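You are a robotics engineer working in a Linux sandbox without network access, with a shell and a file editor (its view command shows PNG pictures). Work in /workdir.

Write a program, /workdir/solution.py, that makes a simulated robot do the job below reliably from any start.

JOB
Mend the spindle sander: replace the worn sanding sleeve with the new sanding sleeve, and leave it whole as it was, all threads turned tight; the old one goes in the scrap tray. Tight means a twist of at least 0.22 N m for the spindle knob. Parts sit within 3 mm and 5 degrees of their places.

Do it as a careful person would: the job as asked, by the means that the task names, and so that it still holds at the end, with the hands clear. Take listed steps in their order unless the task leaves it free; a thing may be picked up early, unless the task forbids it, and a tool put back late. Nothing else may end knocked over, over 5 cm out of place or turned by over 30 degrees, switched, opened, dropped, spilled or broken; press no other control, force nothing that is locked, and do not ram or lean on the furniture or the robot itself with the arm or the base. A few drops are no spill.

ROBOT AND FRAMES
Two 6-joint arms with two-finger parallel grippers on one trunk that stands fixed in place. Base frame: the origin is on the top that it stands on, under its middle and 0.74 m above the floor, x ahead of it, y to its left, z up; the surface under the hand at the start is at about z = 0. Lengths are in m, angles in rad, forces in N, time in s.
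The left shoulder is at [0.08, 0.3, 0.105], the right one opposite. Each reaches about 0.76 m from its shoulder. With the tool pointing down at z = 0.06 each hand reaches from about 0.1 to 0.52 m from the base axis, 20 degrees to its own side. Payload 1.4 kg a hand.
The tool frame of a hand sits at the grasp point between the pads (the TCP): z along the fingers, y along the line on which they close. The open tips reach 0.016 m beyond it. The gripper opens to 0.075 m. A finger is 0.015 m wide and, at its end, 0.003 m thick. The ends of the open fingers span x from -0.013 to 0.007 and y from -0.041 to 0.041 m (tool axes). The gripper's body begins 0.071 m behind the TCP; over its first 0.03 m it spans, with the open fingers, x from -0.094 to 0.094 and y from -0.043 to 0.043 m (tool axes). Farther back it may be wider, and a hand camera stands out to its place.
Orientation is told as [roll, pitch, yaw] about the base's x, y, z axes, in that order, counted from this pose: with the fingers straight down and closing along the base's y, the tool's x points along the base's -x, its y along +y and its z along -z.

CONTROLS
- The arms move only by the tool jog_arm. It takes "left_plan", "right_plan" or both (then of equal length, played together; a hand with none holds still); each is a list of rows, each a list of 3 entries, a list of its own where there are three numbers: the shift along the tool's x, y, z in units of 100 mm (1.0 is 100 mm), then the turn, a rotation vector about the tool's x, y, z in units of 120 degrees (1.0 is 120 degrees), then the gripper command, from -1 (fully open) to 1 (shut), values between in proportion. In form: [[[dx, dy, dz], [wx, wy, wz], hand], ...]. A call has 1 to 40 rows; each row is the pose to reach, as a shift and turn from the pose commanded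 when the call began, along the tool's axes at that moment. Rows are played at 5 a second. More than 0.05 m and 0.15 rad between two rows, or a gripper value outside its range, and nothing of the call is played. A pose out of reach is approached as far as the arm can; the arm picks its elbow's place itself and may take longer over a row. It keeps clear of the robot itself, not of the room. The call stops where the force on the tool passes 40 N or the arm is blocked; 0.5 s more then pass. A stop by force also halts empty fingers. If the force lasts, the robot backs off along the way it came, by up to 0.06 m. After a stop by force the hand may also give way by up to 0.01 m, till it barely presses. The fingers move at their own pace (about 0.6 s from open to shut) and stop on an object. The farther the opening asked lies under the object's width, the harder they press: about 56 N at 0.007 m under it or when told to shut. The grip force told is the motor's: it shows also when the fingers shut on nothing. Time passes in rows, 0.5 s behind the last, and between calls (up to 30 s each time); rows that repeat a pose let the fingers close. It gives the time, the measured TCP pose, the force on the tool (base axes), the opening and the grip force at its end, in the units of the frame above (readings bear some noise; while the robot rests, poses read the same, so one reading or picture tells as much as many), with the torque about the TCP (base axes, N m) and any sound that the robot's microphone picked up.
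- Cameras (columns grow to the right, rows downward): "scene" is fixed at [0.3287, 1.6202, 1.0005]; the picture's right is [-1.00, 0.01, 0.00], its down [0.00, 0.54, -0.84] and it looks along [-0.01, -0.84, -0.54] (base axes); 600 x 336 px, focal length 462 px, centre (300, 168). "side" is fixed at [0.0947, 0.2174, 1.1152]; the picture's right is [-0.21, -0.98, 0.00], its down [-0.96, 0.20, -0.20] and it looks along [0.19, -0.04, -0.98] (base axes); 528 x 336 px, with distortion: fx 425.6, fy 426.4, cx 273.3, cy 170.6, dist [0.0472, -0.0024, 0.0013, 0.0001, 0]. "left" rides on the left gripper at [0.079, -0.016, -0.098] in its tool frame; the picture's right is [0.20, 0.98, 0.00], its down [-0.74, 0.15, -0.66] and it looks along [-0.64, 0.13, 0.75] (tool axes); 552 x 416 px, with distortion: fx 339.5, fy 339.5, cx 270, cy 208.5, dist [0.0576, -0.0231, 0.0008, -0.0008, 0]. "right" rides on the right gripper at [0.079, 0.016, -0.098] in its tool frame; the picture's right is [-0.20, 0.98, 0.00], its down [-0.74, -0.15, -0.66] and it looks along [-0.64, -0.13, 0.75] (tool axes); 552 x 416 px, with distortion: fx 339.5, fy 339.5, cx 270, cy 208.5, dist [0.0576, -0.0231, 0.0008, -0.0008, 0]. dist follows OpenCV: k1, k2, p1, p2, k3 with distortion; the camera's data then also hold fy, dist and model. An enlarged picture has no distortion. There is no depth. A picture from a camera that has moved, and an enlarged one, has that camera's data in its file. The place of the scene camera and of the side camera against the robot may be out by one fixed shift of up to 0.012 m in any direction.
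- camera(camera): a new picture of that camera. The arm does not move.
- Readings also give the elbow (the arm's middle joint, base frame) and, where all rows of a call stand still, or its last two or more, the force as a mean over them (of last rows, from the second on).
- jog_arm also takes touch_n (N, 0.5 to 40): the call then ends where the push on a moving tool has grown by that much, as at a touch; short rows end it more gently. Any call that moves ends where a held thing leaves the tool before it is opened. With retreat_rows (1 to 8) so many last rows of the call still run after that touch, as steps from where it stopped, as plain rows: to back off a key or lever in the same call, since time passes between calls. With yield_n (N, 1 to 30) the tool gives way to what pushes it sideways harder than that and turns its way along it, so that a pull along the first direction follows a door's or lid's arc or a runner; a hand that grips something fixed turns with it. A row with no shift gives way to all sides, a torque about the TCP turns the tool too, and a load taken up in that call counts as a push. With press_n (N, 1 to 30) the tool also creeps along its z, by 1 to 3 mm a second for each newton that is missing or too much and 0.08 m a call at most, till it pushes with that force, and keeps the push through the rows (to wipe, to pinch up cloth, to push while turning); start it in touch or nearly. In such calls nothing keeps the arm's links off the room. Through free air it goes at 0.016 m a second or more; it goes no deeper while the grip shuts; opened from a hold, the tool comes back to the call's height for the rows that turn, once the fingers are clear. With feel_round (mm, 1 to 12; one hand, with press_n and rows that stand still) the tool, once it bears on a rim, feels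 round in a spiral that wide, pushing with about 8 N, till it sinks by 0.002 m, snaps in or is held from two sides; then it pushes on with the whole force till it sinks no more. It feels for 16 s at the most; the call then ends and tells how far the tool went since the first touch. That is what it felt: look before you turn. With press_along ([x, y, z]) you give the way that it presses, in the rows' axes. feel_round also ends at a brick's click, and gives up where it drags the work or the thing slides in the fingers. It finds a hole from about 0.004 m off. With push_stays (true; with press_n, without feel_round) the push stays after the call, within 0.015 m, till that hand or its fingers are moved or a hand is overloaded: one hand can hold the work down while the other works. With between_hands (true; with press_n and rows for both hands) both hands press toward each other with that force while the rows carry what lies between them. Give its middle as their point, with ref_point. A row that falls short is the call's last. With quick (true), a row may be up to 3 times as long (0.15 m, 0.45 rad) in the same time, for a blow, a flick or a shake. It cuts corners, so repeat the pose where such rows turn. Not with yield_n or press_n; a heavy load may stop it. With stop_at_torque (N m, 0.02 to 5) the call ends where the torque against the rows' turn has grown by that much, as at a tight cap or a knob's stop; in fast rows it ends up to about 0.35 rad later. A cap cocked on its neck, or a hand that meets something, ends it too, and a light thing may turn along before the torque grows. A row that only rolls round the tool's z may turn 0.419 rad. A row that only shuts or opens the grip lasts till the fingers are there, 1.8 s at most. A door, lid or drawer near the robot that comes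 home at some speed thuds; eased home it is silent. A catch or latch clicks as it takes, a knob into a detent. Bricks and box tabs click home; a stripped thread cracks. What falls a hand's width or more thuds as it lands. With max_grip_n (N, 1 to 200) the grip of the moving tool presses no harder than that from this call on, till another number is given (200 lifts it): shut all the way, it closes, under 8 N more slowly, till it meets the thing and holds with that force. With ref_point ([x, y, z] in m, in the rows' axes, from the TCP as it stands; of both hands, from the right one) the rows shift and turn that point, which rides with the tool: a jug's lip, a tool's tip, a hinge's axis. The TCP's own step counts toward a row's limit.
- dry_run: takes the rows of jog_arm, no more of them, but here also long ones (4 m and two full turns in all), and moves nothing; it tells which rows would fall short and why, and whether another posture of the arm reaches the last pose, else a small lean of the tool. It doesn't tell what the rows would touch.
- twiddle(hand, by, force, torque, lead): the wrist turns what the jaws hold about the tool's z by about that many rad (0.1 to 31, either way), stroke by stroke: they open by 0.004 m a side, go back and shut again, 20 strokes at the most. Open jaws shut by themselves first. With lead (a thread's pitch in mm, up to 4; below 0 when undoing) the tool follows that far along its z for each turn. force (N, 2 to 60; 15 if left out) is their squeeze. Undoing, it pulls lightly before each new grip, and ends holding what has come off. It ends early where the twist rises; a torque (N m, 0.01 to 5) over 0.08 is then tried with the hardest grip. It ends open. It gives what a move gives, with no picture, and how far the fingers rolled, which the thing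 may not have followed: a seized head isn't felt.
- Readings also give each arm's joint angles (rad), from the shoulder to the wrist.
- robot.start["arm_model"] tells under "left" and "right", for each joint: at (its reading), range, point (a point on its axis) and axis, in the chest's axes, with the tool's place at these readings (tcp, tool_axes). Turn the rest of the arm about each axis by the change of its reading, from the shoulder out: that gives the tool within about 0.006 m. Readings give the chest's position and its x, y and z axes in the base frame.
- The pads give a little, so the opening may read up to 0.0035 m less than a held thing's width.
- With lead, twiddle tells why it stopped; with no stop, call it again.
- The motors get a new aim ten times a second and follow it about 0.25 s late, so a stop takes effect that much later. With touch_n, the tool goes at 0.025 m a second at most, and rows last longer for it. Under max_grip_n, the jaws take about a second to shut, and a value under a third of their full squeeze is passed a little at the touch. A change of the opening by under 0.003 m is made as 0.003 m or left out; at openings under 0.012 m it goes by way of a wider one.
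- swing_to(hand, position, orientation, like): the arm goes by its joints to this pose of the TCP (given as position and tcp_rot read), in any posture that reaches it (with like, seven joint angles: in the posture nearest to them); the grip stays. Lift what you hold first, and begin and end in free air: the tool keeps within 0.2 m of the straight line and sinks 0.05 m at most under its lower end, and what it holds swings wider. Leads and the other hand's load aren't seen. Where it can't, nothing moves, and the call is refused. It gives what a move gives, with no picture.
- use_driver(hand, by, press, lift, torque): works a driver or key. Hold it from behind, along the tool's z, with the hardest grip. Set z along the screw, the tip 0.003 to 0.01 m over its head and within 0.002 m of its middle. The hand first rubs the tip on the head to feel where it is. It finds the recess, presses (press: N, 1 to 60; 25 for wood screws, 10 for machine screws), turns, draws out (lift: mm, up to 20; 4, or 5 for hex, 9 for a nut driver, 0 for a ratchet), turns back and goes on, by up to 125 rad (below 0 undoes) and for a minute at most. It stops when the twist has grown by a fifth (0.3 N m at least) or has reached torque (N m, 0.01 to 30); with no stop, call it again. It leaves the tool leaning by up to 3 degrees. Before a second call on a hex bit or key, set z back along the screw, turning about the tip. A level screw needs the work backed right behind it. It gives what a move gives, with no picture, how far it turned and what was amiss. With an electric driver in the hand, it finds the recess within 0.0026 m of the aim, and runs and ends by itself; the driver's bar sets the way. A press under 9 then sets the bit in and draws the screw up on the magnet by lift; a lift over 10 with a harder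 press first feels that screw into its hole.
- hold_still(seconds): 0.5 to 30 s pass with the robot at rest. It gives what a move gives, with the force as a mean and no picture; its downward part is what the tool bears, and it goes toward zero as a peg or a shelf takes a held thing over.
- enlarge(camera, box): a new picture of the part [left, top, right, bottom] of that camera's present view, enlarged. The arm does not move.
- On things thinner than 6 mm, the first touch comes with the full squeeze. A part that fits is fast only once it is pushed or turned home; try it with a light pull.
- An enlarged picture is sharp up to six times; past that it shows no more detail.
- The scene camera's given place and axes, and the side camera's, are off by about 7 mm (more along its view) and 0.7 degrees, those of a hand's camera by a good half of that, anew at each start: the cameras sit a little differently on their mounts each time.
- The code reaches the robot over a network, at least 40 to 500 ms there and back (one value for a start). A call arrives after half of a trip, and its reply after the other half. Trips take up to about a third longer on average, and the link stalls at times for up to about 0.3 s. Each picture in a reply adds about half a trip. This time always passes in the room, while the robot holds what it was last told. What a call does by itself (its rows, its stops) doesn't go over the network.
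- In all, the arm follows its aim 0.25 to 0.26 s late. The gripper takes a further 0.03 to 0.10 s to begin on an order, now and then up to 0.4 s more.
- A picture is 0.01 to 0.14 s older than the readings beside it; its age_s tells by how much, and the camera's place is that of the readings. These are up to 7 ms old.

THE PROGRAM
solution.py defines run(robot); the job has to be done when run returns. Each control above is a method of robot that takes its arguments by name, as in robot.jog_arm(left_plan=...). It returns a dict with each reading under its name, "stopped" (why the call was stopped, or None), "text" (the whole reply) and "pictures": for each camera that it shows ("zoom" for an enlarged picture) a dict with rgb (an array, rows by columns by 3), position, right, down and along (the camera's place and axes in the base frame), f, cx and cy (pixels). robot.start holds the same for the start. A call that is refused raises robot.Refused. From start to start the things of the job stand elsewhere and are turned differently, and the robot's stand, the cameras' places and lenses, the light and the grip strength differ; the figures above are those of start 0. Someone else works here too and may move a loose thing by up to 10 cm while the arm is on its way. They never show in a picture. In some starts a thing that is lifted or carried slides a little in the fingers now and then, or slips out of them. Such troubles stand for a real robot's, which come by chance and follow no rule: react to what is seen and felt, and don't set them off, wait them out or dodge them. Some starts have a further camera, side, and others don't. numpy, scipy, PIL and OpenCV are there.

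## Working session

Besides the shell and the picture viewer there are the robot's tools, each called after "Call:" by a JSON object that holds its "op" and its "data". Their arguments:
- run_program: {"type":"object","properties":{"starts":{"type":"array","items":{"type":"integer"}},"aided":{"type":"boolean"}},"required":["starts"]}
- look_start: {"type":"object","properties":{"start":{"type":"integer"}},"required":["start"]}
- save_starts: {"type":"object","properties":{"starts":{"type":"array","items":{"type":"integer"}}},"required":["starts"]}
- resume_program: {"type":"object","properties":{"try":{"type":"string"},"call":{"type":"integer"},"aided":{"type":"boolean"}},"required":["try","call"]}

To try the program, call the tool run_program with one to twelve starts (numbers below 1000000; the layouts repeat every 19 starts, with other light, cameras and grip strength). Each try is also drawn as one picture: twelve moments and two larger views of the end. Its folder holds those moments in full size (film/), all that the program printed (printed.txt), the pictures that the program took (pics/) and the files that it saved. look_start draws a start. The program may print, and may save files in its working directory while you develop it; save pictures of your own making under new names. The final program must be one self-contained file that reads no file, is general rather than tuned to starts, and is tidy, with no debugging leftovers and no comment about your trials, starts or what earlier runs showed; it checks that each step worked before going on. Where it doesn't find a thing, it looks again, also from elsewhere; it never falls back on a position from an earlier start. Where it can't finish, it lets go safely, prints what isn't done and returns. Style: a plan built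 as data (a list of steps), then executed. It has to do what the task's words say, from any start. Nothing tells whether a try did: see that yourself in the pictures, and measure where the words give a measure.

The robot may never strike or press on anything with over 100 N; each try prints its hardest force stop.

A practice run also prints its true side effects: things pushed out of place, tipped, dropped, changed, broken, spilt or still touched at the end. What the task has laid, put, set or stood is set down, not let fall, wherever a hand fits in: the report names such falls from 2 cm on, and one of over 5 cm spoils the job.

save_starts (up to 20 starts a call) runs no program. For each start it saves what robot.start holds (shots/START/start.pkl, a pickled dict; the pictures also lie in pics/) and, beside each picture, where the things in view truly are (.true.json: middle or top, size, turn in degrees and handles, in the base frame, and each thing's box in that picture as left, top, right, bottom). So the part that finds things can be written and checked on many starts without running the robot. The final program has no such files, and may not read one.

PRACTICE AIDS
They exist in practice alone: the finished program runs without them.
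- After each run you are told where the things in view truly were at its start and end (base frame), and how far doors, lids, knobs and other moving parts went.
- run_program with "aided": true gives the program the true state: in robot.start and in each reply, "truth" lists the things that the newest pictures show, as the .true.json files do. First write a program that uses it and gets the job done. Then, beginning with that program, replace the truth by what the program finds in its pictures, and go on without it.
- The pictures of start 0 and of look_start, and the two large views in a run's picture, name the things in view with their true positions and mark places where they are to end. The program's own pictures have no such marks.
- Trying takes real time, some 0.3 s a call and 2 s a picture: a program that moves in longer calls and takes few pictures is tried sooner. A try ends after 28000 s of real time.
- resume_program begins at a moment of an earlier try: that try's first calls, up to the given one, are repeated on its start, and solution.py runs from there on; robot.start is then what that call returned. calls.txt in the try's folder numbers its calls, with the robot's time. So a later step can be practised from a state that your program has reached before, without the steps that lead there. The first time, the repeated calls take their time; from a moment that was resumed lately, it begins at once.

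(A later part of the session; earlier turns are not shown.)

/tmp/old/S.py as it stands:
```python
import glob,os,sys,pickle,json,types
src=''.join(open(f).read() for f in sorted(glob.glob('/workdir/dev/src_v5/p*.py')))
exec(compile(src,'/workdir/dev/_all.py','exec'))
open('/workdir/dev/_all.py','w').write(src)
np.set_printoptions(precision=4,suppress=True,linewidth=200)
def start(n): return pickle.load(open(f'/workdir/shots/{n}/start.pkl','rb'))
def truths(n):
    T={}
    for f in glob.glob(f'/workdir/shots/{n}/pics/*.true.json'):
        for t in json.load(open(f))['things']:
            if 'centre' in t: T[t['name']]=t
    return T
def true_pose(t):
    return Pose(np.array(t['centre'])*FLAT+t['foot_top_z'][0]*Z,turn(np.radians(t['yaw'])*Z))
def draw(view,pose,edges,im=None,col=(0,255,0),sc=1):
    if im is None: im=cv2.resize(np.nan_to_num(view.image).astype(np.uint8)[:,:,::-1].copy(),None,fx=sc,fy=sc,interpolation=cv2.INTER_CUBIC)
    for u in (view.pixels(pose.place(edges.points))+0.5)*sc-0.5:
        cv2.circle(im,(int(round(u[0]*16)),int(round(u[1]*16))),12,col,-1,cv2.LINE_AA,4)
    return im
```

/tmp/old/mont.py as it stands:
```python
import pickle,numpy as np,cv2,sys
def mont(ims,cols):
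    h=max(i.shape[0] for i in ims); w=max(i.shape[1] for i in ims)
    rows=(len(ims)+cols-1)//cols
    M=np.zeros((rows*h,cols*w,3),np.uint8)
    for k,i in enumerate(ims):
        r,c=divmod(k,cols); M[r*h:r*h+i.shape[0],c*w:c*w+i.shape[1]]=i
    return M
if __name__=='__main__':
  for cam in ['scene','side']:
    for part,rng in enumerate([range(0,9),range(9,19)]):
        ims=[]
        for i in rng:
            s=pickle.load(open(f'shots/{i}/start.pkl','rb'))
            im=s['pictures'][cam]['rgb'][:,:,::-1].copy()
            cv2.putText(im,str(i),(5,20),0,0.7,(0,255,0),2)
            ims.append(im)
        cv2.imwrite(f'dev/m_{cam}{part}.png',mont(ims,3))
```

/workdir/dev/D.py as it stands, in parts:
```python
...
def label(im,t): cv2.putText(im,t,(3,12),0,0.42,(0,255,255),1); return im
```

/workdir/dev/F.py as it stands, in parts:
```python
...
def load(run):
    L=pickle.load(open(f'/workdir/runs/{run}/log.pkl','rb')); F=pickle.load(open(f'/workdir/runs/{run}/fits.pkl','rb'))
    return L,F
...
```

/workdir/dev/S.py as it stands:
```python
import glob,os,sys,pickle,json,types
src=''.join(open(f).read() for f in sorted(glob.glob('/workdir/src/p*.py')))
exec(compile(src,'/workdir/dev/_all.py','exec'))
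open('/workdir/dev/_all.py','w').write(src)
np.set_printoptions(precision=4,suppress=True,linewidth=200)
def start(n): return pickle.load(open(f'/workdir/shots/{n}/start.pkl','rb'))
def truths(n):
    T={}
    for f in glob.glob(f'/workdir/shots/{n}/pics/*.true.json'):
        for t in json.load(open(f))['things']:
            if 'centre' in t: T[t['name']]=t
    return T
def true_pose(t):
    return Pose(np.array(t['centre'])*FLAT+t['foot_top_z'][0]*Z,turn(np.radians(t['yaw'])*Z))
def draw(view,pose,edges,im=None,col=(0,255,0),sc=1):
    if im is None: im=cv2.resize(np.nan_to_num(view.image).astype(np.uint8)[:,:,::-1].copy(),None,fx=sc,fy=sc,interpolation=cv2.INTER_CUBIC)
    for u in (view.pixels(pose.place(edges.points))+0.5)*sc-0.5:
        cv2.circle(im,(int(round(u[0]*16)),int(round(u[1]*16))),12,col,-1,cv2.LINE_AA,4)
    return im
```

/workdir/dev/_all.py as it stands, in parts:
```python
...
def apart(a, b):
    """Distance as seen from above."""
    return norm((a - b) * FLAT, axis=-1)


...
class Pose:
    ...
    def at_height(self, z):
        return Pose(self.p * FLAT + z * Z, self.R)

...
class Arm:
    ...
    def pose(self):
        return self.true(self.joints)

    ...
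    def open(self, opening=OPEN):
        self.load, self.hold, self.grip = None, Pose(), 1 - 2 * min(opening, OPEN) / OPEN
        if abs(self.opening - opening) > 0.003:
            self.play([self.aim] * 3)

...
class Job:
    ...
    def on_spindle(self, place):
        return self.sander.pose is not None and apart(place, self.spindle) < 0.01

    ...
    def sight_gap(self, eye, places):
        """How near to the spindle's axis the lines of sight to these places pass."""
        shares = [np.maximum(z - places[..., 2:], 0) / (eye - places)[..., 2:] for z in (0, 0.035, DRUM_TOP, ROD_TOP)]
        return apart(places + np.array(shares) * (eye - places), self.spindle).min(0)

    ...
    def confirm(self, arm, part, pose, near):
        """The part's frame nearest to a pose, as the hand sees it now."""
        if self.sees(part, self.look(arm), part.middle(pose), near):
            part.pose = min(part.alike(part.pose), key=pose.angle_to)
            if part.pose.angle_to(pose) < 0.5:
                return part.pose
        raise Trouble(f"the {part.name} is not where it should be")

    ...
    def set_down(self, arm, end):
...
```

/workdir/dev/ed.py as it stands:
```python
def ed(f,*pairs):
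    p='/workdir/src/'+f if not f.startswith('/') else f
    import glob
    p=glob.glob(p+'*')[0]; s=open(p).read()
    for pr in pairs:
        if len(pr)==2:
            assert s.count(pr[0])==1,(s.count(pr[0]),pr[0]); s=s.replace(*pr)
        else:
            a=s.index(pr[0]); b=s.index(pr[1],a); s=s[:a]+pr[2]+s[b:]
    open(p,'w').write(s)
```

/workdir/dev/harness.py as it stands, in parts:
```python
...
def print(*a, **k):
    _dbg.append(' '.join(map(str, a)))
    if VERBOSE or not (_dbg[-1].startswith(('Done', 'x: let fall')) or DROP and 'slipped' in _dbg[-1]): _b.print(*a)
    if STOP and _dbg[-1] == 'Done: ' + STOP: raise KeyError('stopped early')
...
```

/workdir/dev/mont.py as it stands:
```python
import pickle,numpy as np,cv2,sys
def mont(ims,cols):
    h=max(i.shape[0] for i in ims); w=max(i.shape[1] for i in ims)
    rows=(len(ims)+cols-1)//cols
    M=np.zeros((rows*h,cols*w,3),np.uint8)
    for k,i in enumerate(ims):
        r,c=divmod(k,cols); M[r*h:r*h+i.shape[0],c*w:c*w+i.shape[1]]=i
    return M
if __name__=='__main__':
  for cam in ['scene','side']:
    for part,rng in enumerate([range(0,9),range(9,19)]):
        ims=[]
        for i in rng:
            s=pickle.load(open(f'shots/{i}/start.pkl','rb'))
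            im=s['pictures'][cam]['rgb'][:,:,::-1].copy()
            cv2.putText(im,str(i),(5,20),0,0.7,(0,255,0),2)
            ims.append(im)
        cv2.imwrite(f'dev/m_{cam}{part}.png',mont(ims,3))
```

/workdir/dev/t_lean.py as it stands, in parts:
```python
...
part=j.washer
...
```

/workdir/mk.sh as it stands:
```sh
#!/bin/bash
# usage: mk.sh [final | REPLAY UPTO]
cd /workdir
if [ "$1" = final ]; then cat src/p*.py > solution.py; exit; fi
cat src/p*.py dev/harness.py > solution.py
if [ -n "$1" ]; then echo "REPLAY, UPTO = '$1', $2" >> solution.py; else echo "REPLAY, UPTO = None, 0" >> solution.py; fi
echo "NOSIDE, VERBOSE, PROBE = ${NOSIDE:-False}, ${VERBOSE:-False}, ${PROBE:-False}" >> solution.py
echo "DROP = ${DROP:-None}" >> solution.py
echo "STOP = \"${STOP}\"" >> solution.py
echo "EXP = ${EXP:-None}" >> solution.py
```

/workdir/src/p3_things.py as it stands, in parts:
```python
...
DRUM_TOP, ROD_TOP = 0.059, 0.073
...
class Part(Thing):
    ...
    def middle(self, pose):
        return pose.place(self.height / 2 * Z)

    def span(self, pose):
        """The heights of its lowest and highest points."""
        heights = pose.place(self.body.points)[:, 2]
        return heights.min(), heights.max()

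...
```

```bash
cd /workdir; grep -B14 -A14 "fingers missed" runs/046_start2001/debug.txt | cut -c1-170; echo; grep -B16 "fingers missed" runs/046_start2007/debug.txt | cut -c1-170; ls runs/046_start2003/pics | tail -3; ls runs/046_start2006/pics | grep "^31"; ls runs/046_start2007/pics | tail -4; cd dev; python - <<'E'
from D import *
ims=[]
for run,lo,hi in (('046_start2003',337,344),('046_start2006',309,314),('046_start2007',858,879)):
    L=pickle.load(open(f'/workdir/runs/{run}/log.pkl','rb'))
    for n in range(lo,min(hi+1,len(L))):
        if L[n][0]=='camera': ims.append(label(list(L[n][2]['pictures'].values())[0]['rgb'][:,:,::-1].copy(),f'{run} {n}'))
cv2.imwrite('v.png',mont(ims,3))
E
```

```text
   [317] sight right n 138 [ 0.5 -0.5  0.4] [-0.11 -0.08  0.05]
   [317] spindle washer share 0.82 n 63 at [ 272.8 -135.1   58.9] tilt 0.0 err [-0.8 -0.5 -0. ] yaw -79.0 truetilt 0 z [0.059, 0.063]
   [319] closed right on washer 0.0456
x: let fall
   [328] sight right n 172 [-1.8  0.4 -0.7] [-0.23 -0.    0.23]
   [328] spindle washer share 0.21 n 23 at [ 273.  -134.9   60.7] tilt 0.0 err [ 35.7 -31.8  46.8] yaw -100.0 truetilt 0 z [0.014, 0.018]
   [328] search washer share 0.83 n 69 at [ 237.4 -103.2   13.7] tilt 0.1 err [ 0.1 -0.1 -0.2] yaw -100.0 truetilt 0 z [0.014, 0.018]
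   [331] sight right n 205 [0.6 0.4 0.3] [ 0.21 -0.03 -0.02]
   [331] spindle washer share 0.36 n 30 at [ 273.3 -135.    65.2] tilt 0.0 err [ 36.  -31.9  51.3] yaw -100.0 truetilt 0 z [0.014, 0.018]
EXP r 44 b 143 call 323 -> (-34,33) z 16 tilt 0 found after 9 calls
   [333] plan washer right grip [ 0.  0. 13.] tilt 0 from [ 237.4 -103.1   14. ] roll 0.94 to [ 272.7 -134.7   59. ] roll 0.08
   [337] sight right n 122 [-0.1 -1.4 -0.7] [-0.23  0.08 -0.19]
   [343] lower left 2.4 lag [0.7 1.4 6.6] miss [-0.8 -0.5 -2.4]
   [344] sight right n 102 [0.  0.1 0.5] [ 0.08 -0.09  0.15]
x: the fingers missed the washer
   [351] sight right n 208 [0.2 0.6 0. ] [ 0.14  0.03 -0.04]
   [351] spindle washer share 0.30 n 26 at [ 273.  -134.8   64.1] tilt 0.0 err [ 37.7 -31.6  50.2] yaw -100.0 truetilt 0 z [0.014, 0.018]
   [354] sight right n 141 [-0.2 -0.1 -0.5] [-0.07  0.11 -0.19]
   [354] spindle washer share 0.26 n 21 at [ 273.1 -134.4   64.5] tilt 0.0 err [ 37.8 -31.2  50.6] yaw -100.0 truetilt 0 z [0.014, 0.018]
   [356] plan washer right grip [ 0.  0. 13.] tilt 0 from [ 235.4 -103.6   14. ] roll -1.39 to [ 272.7 -134.7   59. ] roll -0.71
   [360] sight right n 172 [0.8 0.3 0.8] [ 0.03 -0.16  0.21]
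   [366] lower left 2.6 lag [1.8 2.2 6.5] miss [-0.9 -1.  -2.6]
   [367] sight right n 117 [ 1.  -1.3 -0.1] [ 0.04 -0.14 -0.17]
   [369] closed right on washer 0.0448
   [374] sight right n 160 [-0.9  2.3 -0.1] [0.14 0.23 0.21]
   [374] hold [ 0.2  0.1 15.7] washer share 0.92 n 64 at [ 269.3 -133.8  119.2] tilt 0.8 err [-0.3 -0.   0.3] yaw -71.0 truetilt 0 z [0.119, 0.123]
   [375] settled [ 0.8 -0.4  0.6]
   [376] sight right n 131 [-0.1 -0.7  0.5] [ 0.    0.02 -0.06]
   [382] settled [-1.1 -0.2  0.4]

   [820] spindle washer share 0.00 n 25 at [ 288.2 -198.4   57.4] tilt 0.0 err [22.4 18.5 22.5] yaw 112.0 truetilt 98 z [0.004, 0.07]
   [822] plan washer: none
   [827] plan washer: none
   [830] plan washer right grip [-8.4  0.  11.9] tilt 40 from [ 268.1 -216.6   36. ] roll -0.24 to [ 240.3 -102.3   19.8] roll 1.50
   [834] sight right n 130 [1.7 0.7 0.8] [ 0.42 -0.31  0.39]
   [841] lower left 0.2 lag [1.  0.9 0.4] miss [-0.5 -0.2 -0.2]
   [843] closed right on washer 0.0449
   [847] sight right n 108 [-1.3 -2.2 -2.8] [-0.11 -0.09 -0.91]
   [847] hold [-1.9 -0.1 14.3] washer share 0.96 n 54 at [ 239.4 -103.8   89.2] tilt 14.5 err [-0.2 -0.5  0.2] yaw -90.0 truetilt 166 z [0.081, 0.101]
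   [854] lower left 0.3 lag [-0.9  2.   0.2] miss [ 0.2  0.  -0.3]
   [857] lower left 11.2 lag [0.2 1.3 5.2] miss [ -0.7   0.4 -11.2]
   [861] sight right n 96 [-0.  -0.4 -0.7] [-0.16 -0.17 -0.04]
   [863] plan washer right grip [ 0.  0. 13.] tilt 0 from [ 241.6 -103.8   16.4] roll -0.70 to [ 287.1 -197.2   59. ] roll -0.70
   [867] sight right n 133 [0.6 1.8 2.7] [0.03 0.27 0.46]
   [872] lower left 4.6 lag [1.1 1.1 6.8] miss [-0.5 -0.  -4.6]
   [873] sight right n 83 [ 0.7 -0.9  0.5] [-0.07  0.21  0.01]
x: the fingers missed the washer
381_left.png
395_right.json
395_right.png
310_left.json
310_left.png
317_left.json
317_left.png
926_right.json
926_right.png
933_right.json
933_right.png
```

View /workdir/dev/v.png

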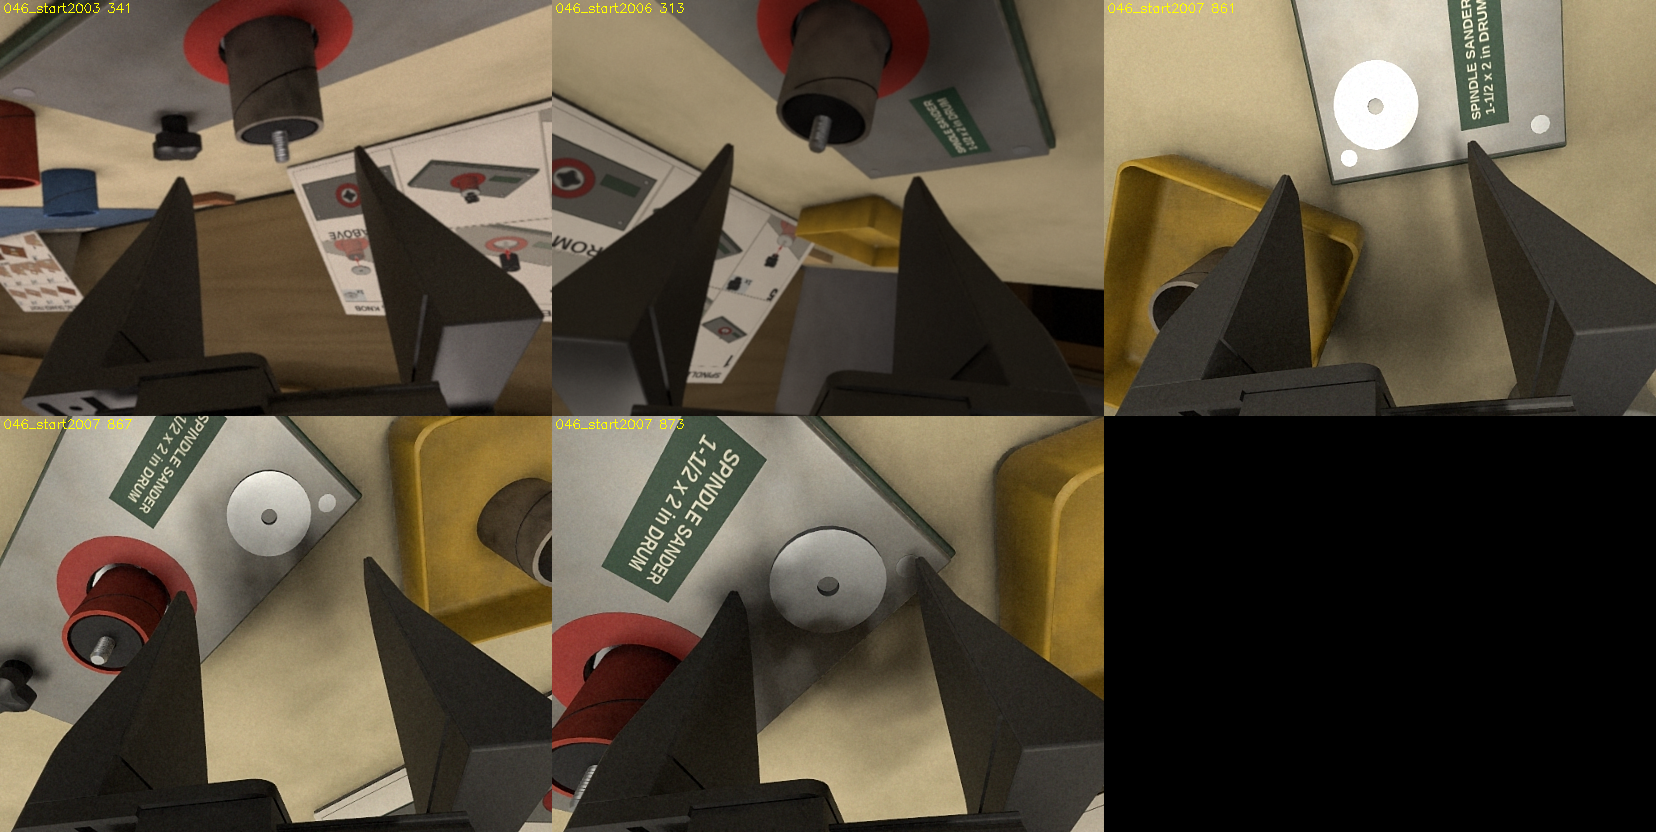

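```bash
cd /workdir; grep -l "fingers missed" runs/0[34]*/printed.txt | while read f; do echo $f $(grep -c "fingers missed the washer" $f); done; cd dev; python - <<'E'
from D import *
for run,lo,hi,a in (('046_start2001',341,348,'right'),('046_start2001',364,371,'right'),('046_start2007',870,878,'right')):
    L=pickle.load(open(f'/workdir/runs/{run}/log.pkl','rb')); print(run)
    for n in range(lo,min(hi+1,len(L))):
        r=L[n][2]
        if a+'_position' in r: print(' ',n,L[n][0],r[a+'_position'],r[a+'_tcp_rot'],r[a+'_wrist_force'],r[a+'_torque'],r[a+'_gripper_width'],r[a+'_gripper_force'])
E
```

```text
runs/035_start106/printed.txt 1
runs/035_start111/printed.txt 1
runs/046_start2001/printed.txt 1
runs/046_start2007/printed.txt 1
046_start2001
  341 jog_arm [0.2396, -0.0987, 0.0317] [-0.016, -0.005, 1.712] [0.0, 0.2, 0.7] [-0.03, 0.0, 0.03] 0.0711 0.0
  342 jog_arm [0.2397, -0.0987, 0.0314] [-0.017, -0.005, 1.712] [-0.9, 0.9, 3.5] [-0.02, -0.04, 0.01] 0.0711 0.0
  343 jog_arm [0.2398, -0.0986, 0.0312] [-0.017, -0.005, 1.712] [0.2, 2.0, 6.6] [-0.03, -0.12, 0.01] 0.0707 0.2
  345 jog_arm [0.2394, -0.0985, 0.0312] [-0.021, -0.009, 1.712] [-0.1, 1.1, 5.3] [-0.02, -0.11, 0.03] 0.0711 0.1
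  346 jog_arm [0.2325, -0.0996, 0.0314] [-0.019, -0.002, 1.7] [-7.0, 0.6, 4.0] [0.2, -1.28, 0.0] 0.0543 30.1
  347 jog_arm [0.2331, -0.0998, 0.0317] [-0.007, -0.009, 1.709] [-3.6, -0.3, 5.3] [-0.04, -0.17, -0.03] 0.0741 0.1
  348 jog_arm [0.2353, -0.1004, 0.12] [-0.005, -0.007, 1.714] [0.0, -1.4, -0.9] [0.05, 0.04, -0.02] 0.0745 0.1
046_start2001
  364 jog_arm [0.234, -0.0998, 0.031] [0.003, -0.012, -0.382] [3.2, 0.7, 1.9] [-0.04, 0.02, 0.03] 0.0714 0.1
  365 jog_arm [0.2341, -0.1003, 0.0305] [0.005, -0.012, -0.384] [1.1, 1.3, 4.8] [-0.14, 0.11, -0.01] 0.0714 0.0
  366 jog_arm [0.2342, -0.1005, 0.0308] [0.009, -0.016, -0.384] [0.5, 1.5, 6.3] [-0.21, 0.12, 0.04] 0.0714 0.1
  368 jog_arm [0.2335, -0.1002, 0.0311] [0.017, -0.019, -0.382] [2.5, 0.9, 5.2] [-0.14, 0.17, 0.05] 0.0714 0.0
  369 jog_arm [0.2275, -0.1072, 0.0306] [-0.011, -0.01, -0.398] [-0.2, -2.5, 4.0] [0.22, -0.1, -0.15] 0.0448 31.8
  370 jog_arm [0.2272, -0.106, 0.0371] [-0.021, -0.005, -0.387] [0.8, 1.4, -0.9] [-0.01, 0.01, -0.01] 0.0448 31.2
  371 jog_arm [0.2296, -0.1039, 0.1008] [-0.009, -0.01, -0.384] [-0.9, -0.4, -1.9] [0.0, -0.02, -0.02] 0.0448 31.3
046_start2007
  870 jog_arm [0.2437, -0.0981, 0.0432] [0.049, 0.086, 0.122] [-0.2, 0.4, 0.0] [0.01, 0.01, -0.04] 0.0709 0.1
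  871 jog_arm [0.2441, -0.098, 0.0356] [0.051, 0.086, 0.122] [-0.4, 0.5, 0.9] [0.0, 0.02, 0.0] 0.0709 0.0
  872 jog_arm [0.2442, -0.0982, 0.0341] [0.05, 0.084, 0.122] [-1.4, 0.3, 4.0] [-0.15, -0.09, 0.04] 0.0707 0.2
  874 jog_arm [0.2431, -0.0969, 0.0345] [0.051, 0.084, 0.126] [0.9, 1.0, 4.4] [-0.1, 0.02, -0.02] 0.0709 0.0
  875 jog_arm [0.2409, -0.097, 0.035] [0.056, 0.089, 0.119] [0.6, -1.2, 3.1] [0.01, 0.08, 0.02] 0.0 17.5
  876 jog_arm [0.2401, -0.0978, 0.0357] [0.052, 0.093, 0.117] [0.5, -0.5, -0.1] [-0.02, 0.05, 0.01] 0.0201 0.1
  877 jog_arm [0.2405, -0.0976, 0.0345] [0.058, 0.091, 0.117] [-0.3, 0.0, -0.2] [-0.01, 0.0, -0.03] 0.0461 0.2
  878 jog_arm [0.2404, -0.0989, 0.122] [0.047, 0.091, 0.124] [0.8, -0.8, -1.9] [0.03, -0.06, 0.0] 0.0461 0.0
```

```bash
cd /workdir/dev; export OPENBLAS_NUM_THREADS=1; python - <<'E'
from ed import ed
ed('p3',('''    def rests(self):
        standing =''','''    def settled(self, pose):
        """How it comes to lie when it is let go in a pose."""
        return pose

    def rests(self):
        standing ='''),
('''    def scores(self, view, rest, places, step):
        """Not where it would be seen edge on''','''    def settled(self, pose):
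        return Pose(self.middle(pose)).at_height(self.span(pose)[0])

    def scores(self, view, rest, places, step):
        """Not where it would be seen edge on'''))
ed('p5',('''        shares = [np.maximum(z - places[..., 2:], 0) / (eye - places)[..., 2:] for z in (0, 0.035, DRUM_TOP, ROD_TOP)]
''','''        shares = [np.maximum(z - places[..., 2:], 0) / (eye - places)[..., 2:] for z in np.linspace(0, ROD_TOP, 16)]
'''),
('''        self.blocked.pop()
        part.pose = end
''','''        self.blocked.pop()
        part.pose = part.settled(end)
'''),
('''            self.set_down(arm, end)
        self.confirm(arm, part, end, 0.01)
''','''            self.set_down(arm, end)
            end = part.pose
        self.confirm(arm, part, end, 0.01)
'''))
E
python t_lean.py "[((0.27,-0.035),0),((0.272,0.161),0),((0.287,-0.197),0.78)]"
```

```text
(0.27, -0.035) 1.55 0:FAIL 30:l74[f0.7 g25](32) 60:l40[f1.0 g25](0) 90:l40[f1.0 g25](0) 120:l40[f1.0 g25](0) 150:l40[f1.0 g25](0) 180:r40[f0.9 g25](0) 210:r40[f0.9 g25](0) 240:r40[f0.9 g25](0) 270:r40[f0.9 g25](0) 300:r40[f0.9 g25](0) 330:r74[f0.6 g25](32) 2s
(0.27, -0.035) 1.4 0:r40[f0.9 g17](0) 30:l57[f0.9 g28](14) 60:l40[f1.0 g28](0) 90:l23[f1.0 g28](0) 120:l40[f1.0 g28](0) 150:r40[f0.9 g28](0) 180:r23[f0.7 g28] 210:r23[f1.0 g28] 240:r40[f0.9 g28](0) 270:r23[f1.0 g28] 300:r40[f0.9 g28](0) 330:r57[f0.8 g28](14) 2s
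(0.27, -0.035) 1.2 0:l90[f0.4 g33](49) 30:l57[f0.9 g33](14) 60:l23[f0.7 g33](0) 90:l-11[f1.0 g33](0) 120:l23[f1.0 g33](0) 150:r40[f0.9 g33](0) 180:r-11[f1.0 g33] 210:r-11[f1.0 g33] 240:r23[f1.0 g33] 270:r-11[f1.0 g33] 300:r23[f1.0 g33] 330:r57[f0.8 g33](14) 2s
(0.272, 0.161) 1.55 0:FAIL 30:l90[f0.4 g25](49) 60:l57[f0.9 g25](14) 90:l40[f1.0 g25](0) 120:l40[f1.0 g25](0) 150:l40[f1.0 g25](0) 180:l40[f1.0 g25](0) 210:l40[f1.0 g25](0) 240:r40[f0.9 g25](0) 270:r40[f0.9 g25](0) 300:r40[f0.9 g25](0) 330:FAIL 2s
(0.272, 0.161) 1.4 0:r40[f0.9 g17](0) 30:l90[f0.4 g28](49) 60:l57[f0.9 g28](14) 90:l40[f1.0 g28](0) 120:l40[f1.0 g28](0) 150:l23[f1.0 g28] 180:l23[f1.0 g28] 210:l40[f1.0 g28](0) 240:r40[f0.9 g28](0) 270:r23[f1.0 g28](0) 300:r40[f0.9 g28](0) 330:FAIL 2s
(0.272, 0.161) 1.2 0:r90[f0.4 g33](49) 30:l74[f0.7 g33](32) 60:l40[f1.0 g33](0) 90:l23[f0.7 g33] 120:l23[f1.0 g33] 150:l-11[f1.0 g33] 180:l-11[f1.0 g33] 210:l23[f1.0 g33] 240:l40[f1.0 g33](0) 270:r-11[f1.0 g33](0) 300:r23[f0.7 g33](0) 330:FAIL 2s
(0.287, -0.197) 1.55 0:FAIL 30:FAIL 60:l40[f1.0 g25](0) 90:l40[f1.0 g25](0) 120:l40[f1.0 g25](0) 150:r40[f0.9 g25](0) 180:r40[f0.9 g25](0) 210:r40[f0.9 g25](0) 240:r40[f0.9 g25](0) 270:r57[f0.8 g25](14) 300:r74[f0.6 g25](32) 330:FAIL 2s
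(0.287, -0.197) 1.4 0:FAIL 30:r40[f0.9 g17](0) 60:r40[f0.9 g17](0) 90:l23[f1.0 g28](0) 120:l40[f1.0 g28](0) 150:r40[f0.9 g28](0) 180:r23[f1.0 g28] 210:r23[f1.0 g28] 240:r23[f1.0 g28] 270:r40[f0.9 g28](0) 300:r57[f0.8 g28](14) 330:FAIL 2s
(0.287, -0.197) 1.2 0:FAIL 30:FAIL 60:l-11[f1.0 g33](0) 90:l-11[f1.0 g33](0) 120:r40[f0.9 g33](0) 150:r23[f0.7 g33] 180:r-11[f1.0 g33] 210:r-11[f1.0 g33] 240:r-11[f1.0 g33] 270:r23[f1.0 g33] 300:r57[f0.8 g33](14) 330:FAIL 1s
```

```bash
cd /workdir/dev; export OPENBLAS_NUM_THREADS=1; python - <<'E'
from ed import ed
ed('p5',('''            if not self.on_spindle(middle) and self.sight_gap((back @ arm.mount).p, middle) < 0.015:
''','''            if self.sight_gap((back @ arm.mount).p, middle) < min(0.025, apart(middle, self.spindle) - 0.002):
'''))
E
python t_lean.py "[((0.27,-0.035),0)]"; cd ..; awk 'length>120' src/*.py; EXP="dict(part='washer',r=(0.038,0.046),n=4,attempts=4,after=['lay the knob aside','put the washer back'])" ./mk.sh
```

```text
(0.27, -0.035) 1.55 0:FAIL 30:l74[f0.7 g25](32) 60:l40[f1.0 g25](0) 90:l40[f1.0 g25](0) 120:l40[f1.0 g25](0) 150:l40[f1.0 g25](0) 180:r40[f0.9 g25](0) 210:r40[f0.9 g25](0) 240:r40[f0.9 g25](0) 270:r40[f0.9 g25](0) 300:r40[f0.9 g25](0) 330:r74[f0.6 g25](32) 2s
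(0.27, -0.035) 1.4 0:FAIL 30:l57[f0.9 g28](14) 60:l40[f1.0 g28](0) 90:l23[f1.0 g28](0) 120:l40[f1.0 g28](0) 150:r40[f0.9 g28](0) 180:r23[f0.7 g28] 210:r23[f1.0 g28] 240:r40[f0.9 g28](0) 270:r23[f1.0 g28] 300:r40[f0.9 g28](0) 330:r57[f0.8 g28](14) 2s
(0.27, -0.035) 1.2 0:l90[f0.4 g33](49) 30:l57[f0.9 g33](14) 60:l23[f0.7 g33](0) 90:l-11[f1.0 g33](0) 120:l23[f1.0 g33](0) 150:r40[f0.9 g33](0) 180:r-11[f1.0 g33] 210:r-11[f1.0 g33] 240:r23[f1.0 g33] 270:r-11[f1.0 g33] 300:r23[f1.0 g33] 330:r57[f0.8 g33](14) 2s
```

Call:
{"op": "run_program", "data": {"starts": [2003,2006,2007,2009], "aided": true}}

```text
start 2003: the program ran to its end; ended at 1581 s after 917 calls; force stops 0; side effects: none; picture: runs/047_start2003/film.png
truly, at the start (base frame, m): new sanding sleeve middle [0.231, -0.229, 0.025], turned 23.0 degrees; spindle washer middle [0.27, -0.035, 0.061], turned -90.0 degrees; spindle knob middle [0.27, -0.035, 0.077], turned -90.0 degrees; worn sanding sleeve middle [0.27, -0.035, 0.033], turned -90.0 degrees; scrap tray top [0.368, 0.218, 0.004], turned -84.0 degrees; wide sanding sleeve middle [0.36, -0.375, 0.025], turned -90.0 degrees; scrap tray middle [0.368, 0.218, 0.02], turned -84.0 degrees; maple shelf bracket middle [0.698, 0.383, 0.01], turned -82.0 degrees; cherry shelf bracket middle [0.694, -0.465, 0.01], turned -104.0 degrees; spindle sander leaflet middle [0.675, 0.019, 0.133], turned -86.0 degrees
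truly, at the end (base frame, m): sanding drum middle [0.271, -0.035, 0.033], turned -91.0 degrees; new sanding sleeve middle [0.269, -0.035, 0.033], turned 60.0 degrees; spindle washer middle [0.291, -0.013, 0.036], turned -162.0 degrees; spindle knob middle [0.302, -0.137, 0.028], turned 171.0 degrees; worn sanding sleeve middle [0.365, 0.217, 0.029], turned -37.0 degrees; scrap tray top [0.368, 0.218, 0.004], turned -84.0 degrees; wide sanding sleeve middle [0.36, -0.375, 0.025], turned -90.0 degrees; scrap tray middle [0.368, 0.218, 0.02], turned -84.0 degrees; spindle sander leaflet middle [0.675, 0.019, 0.133], turned -86.0 degrees
EXP r 46 b -38 call 187 -> (38,-21) z 16 tilt 0 found after 9 calls
EXP r 41 b -29 call 261 -> (46,-21) z 16 tilt 0 found after 9 calls
EXP r 44 b -132 call 323 -> (-13,-21) z 37 tilt 85 found after 9 calls
EXP r 42 b 131 call 422 -> (-33,33) z 16 tilt 0 found after 9 calls
EXP r 41 b 123 call 657 -> (-27,45) z 16 tilt 0 found after 10 calls
EXP r 39 b -177 call 721 -> (-113,-2) z 2 tilt 180 found after 9 calls
EXP r 44 b -42 call 784 -> (21,22) z 36 tilt 107 found after 34 calls
x: the fingers did not get down to the washer
x: the fingers did not get down to the washer
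x: the fingers did not get down to the washer
Not done: x; x
calls 918 pictures 145 cpu 398

start 2006: the program ran to its end; ended at 1511 s after 1007 calls; force stops 0; side effects: none; picture: runs/047_start2006/film.png
truly, at the start (base frame, m): new sanding sleeve middle [0.178, -0.059, 0.025], turned 95.0 degrees; spindle washer middle [0.27, 0.165, 0.061], turned -90.0 degrees; spindle knob middle [0.27, 0.165, 0.077], turned -90.0 degrees; worn sanding sleeve middle [0.27, 0.165, 0.033], turned -90.0 degrees; scrap tray top [0.421, 0.449, 0.004], turned -82.0 degrees; wide sanding sleeve middle [0.36, -0.175, 0.025], turned -90.0 degrees; scrap tray middle [0.421, 0.449, 0.02], turned -82.0 degrees; spindle sander leaflet middle [0.638, 0.266, 0.133], turned -91.0 degrees; cherry shelf bracket middle [0.694, -0.265, 0.01], turned -104.0 degrees; maple shelf bracket middle [0.698, 0.583, 0.01], turned -82.0 degrees
truly, at the end (base frame, m): new sanding sleeve middle [0.272, 0.165, 0.033], turned 147.0 degrees; spindle washer middle [0.27, 0.165, 0.061], turned 137.0 degrees; spindle knob middle [0.239, 0.065, 0.028], turned 165.0 degrees; worn sanding sleeve middle [0.418, 0.447, 0.029], turned -34.0 degrees; scrap tray top [0.421, 0.449, 0.004], turned -82.0 degrees; wide sanding sleeve middle [0.36, -0.175, 0.025], turned -90.0 degrees; scrap tray middle [0.421, 0.449, 0.02], turned -82.0 degrees; spindle sander leaflet middle [0.638, 0.266, 0.133], turned -91.0 degrees; pull backplate middle [0.309, -0.75, 0.026], turned -90.0 degrees; hardware board middle [0.335, -0.75, 0.014], turned -90.0 degrees
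EXP r 45 b 97 call 187 -> (-8,43) z 16 tilt 0 found after 9 calls
EXP r 46 b 32 call 250 -> (40,24) z 16 tilt 0 found after 9 calls
EXP r 44 b 69 call 312 -> (-41,101) z 38 tilt 90 found after 9 calls
EXP r 43 b -125 call 418 -> (-37,30) z 16 tilt 180 found after 9 calls
put the washer back: the washer is not where it should be
EXP r 44 b -121 call 655 -> (-46,-37) z 16 tilt 0 found after 9 calls
EXP r 46 b 173 call 719 -> (-25,6) z 37 tilt 83 found after 15 calls
EXP r 39 b 167 call 789 -> (-19,17) z 37 tilt 83 found after 12 calls
x: the washer slipped out of the fingers
EXP r 41 b -170 call 892 -> (-26,3) z 37 tilt 78 found after 9 calls
x: the washer slipped out of the fingers
calls 1008 pictures 144 cpu 220

start 2007: the program ran to its end; ended at 1554 s after 1031 calls; force stops 0; side effects: none; picture: runs/047_start2007/film.png
truly, at the start (base frame, m): new sanding sleeve middle [0.43, -0.135, 0.025], turned -46.0 degrees; spindle washer middle [0.286, -0.187, 0.061], turned -45.0 degrees; spindle knob middle [0.286, -0.187, 0.077], turned -45.0 degrees; worn sanding sleeve middle [0.286, -0.187, 0.033], turned -45.0 degrees; scrap tray top [0.245, 0.064, 0.004], turned -77.0 degrees; maple shelf bracket middle [0.294, 0.41, 0.01], turned -37.0 degrees; wide sanding sleeve middle [0.59, -0.364, 0.025], turned -45.0 degrees; scrap tray middle [0.245, 0.064, 0.02], turned -77.0 degrees; spindle sander leaflet middle [0.548, 0.155, 0.133], turned -50.0 degrees
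truly, at the end (base frame, m): sanding drum middle [0.287, -0.188, 0.033], turned -42.0 degrees; new sanding sleeve middle [0.287, -0.188, 0.033], turned 32.0 degrees; spindle washer middle [0.286, -0.187, 0.061], turned 102.0 degrees; spindle knob middle [0.335, -0.282, 0.028], turned -45.0 degrees; worn sanding sleeve middle [0.258, 0.066, 0.029], turned -22.0 degrees; scrap tray top [0.255, 0.076, 0.004], turned -75.0 degrees; maple shelf bracket middle [0.294, 0.41, 0.01], turned -37.0 degrees; scrap tray middle [0.255, 0.076, 0.02], turned -75.0 degrees; wide sanding sleeve middle [0.59, -0.364, 0.025], turned -45.0 degrees; spindle sander leaflet middle [0.548, 0.155, 0.133], turned -50.0 degrees
EXP r 43 b -110 call 194 -> (-55,-77) z 6 tilt 170 found after 9 calls
EXP r 39 b -49 call 264 -> (17,-20) z 37 tilt 98 found after 12 calls
x: the washer slipped out of the fingers
EXP r 45 b 119 call 400 -> (-23,42) z 16 tilt 0 found after 9 calls
EXP r 39 b 86 call 460 -> (9,58) z 16 tilt 0 found after 9 calls
EXP r 44 b -178 call 672 -> (-23,0) z 37 tilt 88 found after 9 calls
EXP r 43 b -139 call 781 -> (-62,-55) z 10 tilt 21 found after 9 calls
EXP r 42 b -122 call 852 -> (-13,-24) z 37 tilt 82 found after 9 calls
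EXP r 39 b 102 call 917 -> (0,24) z 37 tilt 85 found after 28 calls
calls 1032 pictures 146 cpu 216

start 2009: the program ran to its end; ended at 1919 s after 635 calls; force stops 0; side effects: none; picture: runs/047_start2009/film.png
truly, at the start (base frame, m): new sanding sleeve middle [0.461, -0.058, 0.025], turned 95.0 degrees; spindle washer middle [0.27, -0.035, 0.061], turned -90.0 degrees; spindle knob middle [0.27, -0.035, 0.077], turned -90.0 degrees; worn sanding sleeve middle [0.27, -0.035, 0.033], turned -90.0 degrees; scrap tray top [0.398, 0.252, 0.004], turned -52.0 degrees; scrap tray middle [0.398, 0.252, 0.02], turned -52.0 degrees; wide sanding sleeve middle [0.36, -0.375, 0.025], turned -90.0 degrees; maple shelf bracket middle [0.698, 0.383, 0.01], turned -82.0 degrees; cherry shelf bracket middle [0.694, -0.465, 0.01], turned -104.0 degrees; spindle sander leaflet middle [0.661, -0.002, 0.133], turned -78.0 degrees
truly, at the end (base frame, m): sanding drum middle [0.269, -0.035, 0.033], turned -88.0 degrees; new sanding sleeve middle [0.461, -0.058, 0.025], turned 95.0 degrees; spindle washer middle [0.292, -0.037, 0.033], turned 82.0 degrees; spindle knob middle [0.304, -0.135, 0.028], turned 164.0 degrees; worn sanding sleeve middle [0.268, -0.035, 0.033], turned -88.0 degrees; scrap tray top [0.398, 0.252, 0.004], turned -52.0 degrees; scrap tray middle [0.398, 0.252, 0.02], turned -52.0 degrees; wide sanding sleeve middle [0.36, -0.375, 0.025], turned -90.0 degrees
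EXP r 43 b 150 call 186 -> (-37,23) z 16 tilt 0 found after 10 calls
EXP r 42 b 171 call 253 -> (-107,14) z 2 tilt 180 found after 9 calls
EXP r 44 b -26 call 315 -> (66,-50) z 16 tilt 0 found after 9 calls
x: the washer is nowhere to be seen
x: the washer is nowhere to be seen
x: the washer is nowhere to be seen
Not done: x; lay the washer aside; put the worn sleeve in the scrap tray; put the new sleeve on the drum; put the washer back; x; x; x; x
calls 636 pictures 147 cpu 1189
```

```bash
cd /workdir/dev; cat > t_moved.py <<'E'
from D import *
run=sys.argv[1]; L=pickle.load(open(f'/workdir/runs/{run}/log.pkl','rb')); last={}
for n,(c,k,r) in enumerate(L):
    for t in r.get('truth',[]):
        if 'centre' in t and any(s in t['name'] for s in sys.argv[2:]):
            p=np.array(t['centre']); o=last.get(t['name'])
            if o and norm(p-o[1])>0.0015: print(t['name'],'between',o[0],n,(p-o[1])*1e3)
            last[t['name']]=(n,p)
E
python t_moved.py 046_start2007 tray leaflet; python t_moved.py 047_start2007 tray leaflet;  python t_moved.py 044_start2007 tray leaflet; grep -n "plan" ../runs/047_start2007/debug.txt | cut -c1-160
```

```text
scrap tray between 858 859 [3. 5. 0.]
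scrap tray between 723 724 [3. 5. 0.]
scrap tray between 989 990 [7. 7. 0.]
spindle sander leaflet between 456 457 [ 2. -1.  0.]
spindle sander leaflet between 459 460 [ 10. -16.   0.]
111:   [177] plan washer right grip [0. 0. 6.] tilt 0 from [ 286.8 -196.1   59. ] roll 0.07 to [ 240.  -101.8   14. ] roll -0.06
124:   [205] plan washer right grip [ 0.  0. 13.] tilt 0 from [ 231.8 -271.5    3.1] roll 0.62 to [ 286.8 -196.1   59. ] roll 0.08
138:   [248] plan washer right grip [0. 0. 6.] tilt 0 from [ 285.9 -196.2   58.6] roll 0.08 to [ 240.  -101.8   14. ] roll -0.05
156:   [277] plan washer: none
157:   [280] plan washer: none
158:   [285] plan washer right grip [-8.7  0.   4.4] tilt 74 from [ 306.1 -217.6   35.3] roll 2.05 to [ 239.2 -100.4   31.6] roll 1.25
167:   [318] plan washer right grip [ 0.  0. 13.] tilt 0 from [239.2 -98.   14.4] roll -0.06 to [ 286.8 -196.1   59. ] roll 0.08
178:   [345] plan washer right grip [ 0.  0. 13.] tilt 0 from [ 255.8 -126.6   13. ] roll -0.49 to [ 286.8 -196.1   59. ] roll -0.71
193:   [384] plan washer right grip [0. 0. 6.] tilt 0 from [ 286.9 -196.5   58.5] roll -0.07 to [ 240.  -101.8   14. ] roll -0.05
207:   [410] plan washer right grip [ 0.  0. 13.] tilt 0 from [ 264.1 -153.7   13.5] roll 0.70 to [ 286.8 -196.1   59. ] roll 0.08
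222:   [444] plan washer right grip [0. 0. 6.] tilt 0 from [ 287.4 -196.4   58.2] roll -0.04 to [ 240.  -101.8   14. ] roll -0.05
235:   [470] plan washer right grip [ 0.  0. 13.] tilt 0 from [ 295.4 -137.5   13.6] roll 0.05 to [ 286.8 -196.1   59. ] roll 0.08
249:   [505] plan washer right grip [0. 0. 6.] tilt 0 from [ 286.1 -196.6   58.5] roll -0.06 to [ 240.  -101.8   14. ] roll -0.05
262:   [536] plan worn sleeve right grip [ 0.  0. 34.] tilt 0 from [ 286.8 -196.1    8. ] roll 0.07 to [245.3  56.9   4. ] roll 0.74
273:   [576] plan new sleeve right grip [ 0.  0. 34.] tilt 0 from [ 429.3 -143.4   -2.2] roll -0.91 to [ 286.8 -196.1    8. ] roll 0.08
286:   [619] plan washer right grip [ 0.  0. 13.] tilt 0 from [ 240.8 -101.1   13.7] roll 0.07 to [ 286.8 -196.1   59. ] roll 0.08
300:   [656] plan washer right grip [0. 0. 6.] tilt 0 from [ 287.2 -195.5   58.5] roll -0.07 to [ 240.  -101.8   14. ] roll -0.05
314:   [684] plan washer: none
315:   [692] plan washer: none
316:   [694] plan washer right grip [-8.4  0.  11.9] tilt 40 from [ 263.6 -194.8   37.9] roll -0.55 to [ 239.6 -101.4   19.8] roll 1.50
325:   [728] plan washer right grip [ 0.  0. 13.] tilt 0 from [ 241.7 -103.6   14.6] roll 0.10 to [ 286.8 -196.1   59. ] roll 0.08
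340:   [765] plan washer right grip [0. 0. 6.] tilt 0 from [ 287.4 -196.4   58.4] roll 0.08 to [ 240.  -101.8   14. ] roll -0.05
353:   [800] plan washer right grip [-5.1  0.  14. ] tilt 23 from [ 224.1 -250.5    8.8] roll 0.22 to [ 286.8 -196.1   59. ] roll 1.11
368:   [836] plan washer right grip [0. 0. 6.] tilt 0 from [ 286.5 -197.1   59.2] roll 0.08 to [ 240.  -101.8   14. ] roll -0.05
382:   [862] plan washer right grip [-5.1  0.  14. ] tilt 23 from [ 274.2 -218.9   37.5] roll 0.71 to [ 286.8 -196.1   59. ] roll 1.11
396:   [900] plan washer right grip [0. 0. 6.] tilt 0 from [ 287.  -197.    59.4] roll 0.08 to [ 240.  -101.8   14. ] roll -0.05
427:   [948] plan washer: none
428:   [957] plan washer: none
429:   [961] plan washer right grip [-7.6  0.   6.9] tilt 57 from [ 286.6 -174.4   36.2] roll -1.88 to [ 239.2 -101.    26.2] roll 1.51
438:   [994] plan washer right grip [ 0.  0. 13.] tilt 0 from [236.3 -96.9  14.9] roll 0.07 to [ 286.8 -196.1   59. ] roll 0.08
```

```bash
cd /workdir; grep -v sight runs/047_start2003/debug.txt | grep -v "spindle washer" | awk '/let fall/{n=NR} {a[NR]=$0} END{for(i=n;i<=NR;i++)print a[i]}' | awk '!/search washer share 0.[0-3]/' | cut -c1-170; grep -B8 "slipped" runs/047_start200[67]/debug.txt | grep -v sight | cut -c24-200
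```

```text
x: let fall
   [795] search washer share 0.52 n 45 at [253.   11.6  38.2] tilt 68.1 err [-41.7  45.4   3. ] yaw -162.0 truetilt 107 z [0.008, 0.064]
   [814] search washer share 0.76 n 52 at [295.3 -35.6  35.2] tilt 68.4 err [-0.1  0.5 -0. ] yaw -162.0 truetilt 107 z [0.008, 0.064]
EXP r 44 b -42 call 784 -> (21,22) z 36 tilt 107 found after 34 calls
   [818] plan washer: none
   [820] plan washer left grip [-5.1  0.  12. ] tilt 23 from [295.  -35.8  35.3] roll 1.94 to [ 230.9 -150.7   14. ] roll 0.22
   [831] lower left 10.3 lag [ 1.6 -0.7  9. ] miss [ -0.8   0.7 -10.3]
x: the fingers did not get down to the washer
   [860] plan washer: none
   [862] plan washer left grip [-5.1  0.  12. ] tilt 23 from [295.6 -37.9  33.8] roll 1.95 to [ 230.9 -150.7   14. ] roll 0.22
   [873] lower left 8.7 lag [ 0.7 -0.2  7.7] miss [ 0.2 -0.1 -8.7]
x: the fingers did not get down to the washer
   [902] plan washer: none
   [904] plan washer left grip [-5.1  0.  12. ] tilt 23 from [295.2 -36.2  35.2] roll 1.95 to [ 230.9 -150.7   14. ] roll 0.75
   [915] lower left 9.7 lag [0.8 0.8 8.4] miss [-0.5  0.1 -9.7]
x: the fingers did not get down to the washer
Not done: x; x
calls 918 pictures 145 cpu 398
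g.txt-EXP r 39 b 167 call 789 -> (-19,17) z 37 tilt 83 found after 12 calls
g.txt-   [804] plan washer: none
g.txt-   [809] plan washer: none
g.txt-   [812] plan washer left grip [-7.6  0.   6.9] tilt 57 from [253.7 178.9  37.2] roll 0.13 to [305.5 262.1  19.8] roll 1.96
g.txt-   [824] lower left -0.4 lag [0.9 0.  1.6] miss [-0.4  0.5  0.4]
g.txt-   [826] closed left on washer 0.0448
g.txt-      STOP 829 stopped in row 21 (left hand): the held thing left the tool; the commanded pose is now the measured one
g.txt:x: the washer slipped out of the fingers

g.txt-   [900] spindle washer share 0.00 n 27 at [272.1 163.1  58.7] tilt 0.0 err [26.1 -1.8 23.8] yaw 37.0 truetilt 78 z [0.008, 0.065]
g.txt-EXP r 41 b -170 call 892 -> (-26,3) z 37 tilt 78 found after 9 calls
g.txt-   [905] plan washer: none
g.txt-   [908] plan washer left grip [-8.4  0.  11.9] tilt 40 from [246.9 163.5  36.5] roll 0.39 to [305.6 261.6  14. ] roll 1.95
g.txt-   [919] lower left 0.7 lag [-0.6 -0.6  2. ] miss [ 0.1  0.3 -0.7]
g.txt-   [921] closed left on washer 0.0445
g.txt-      STOP 923 stopped in row 5 (left hand): the held thing left the tool; the commanded pose is now the measured one
g.txt:x: the washer slipped out of the fingers

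g.txt-   [312] lower left 11.6 lag [-0.   0.8  4.5] miss [ -0.6   0.3 -11.6]
g.txt-   [318] plan washer right grip [ 0.  0. 13.] tilt 0 from [239.2 -98.   14.4] roll -0.06 to [ 286.8 -196.1   59. ] roll 0.08
g.txt-   [328] lower left 2.4 lag [ 0.7 -0.8  6.1] miss [ 0.2  0.3 -2.4]
g.txt-   [331] closed right on washer 0.0449
g.txt-      STOP 334 stopped in row 5 (right hand): the held thing left the tool; the commanded pose is now the measured one
g.txt:x: the washer slipped out of the fingers
```

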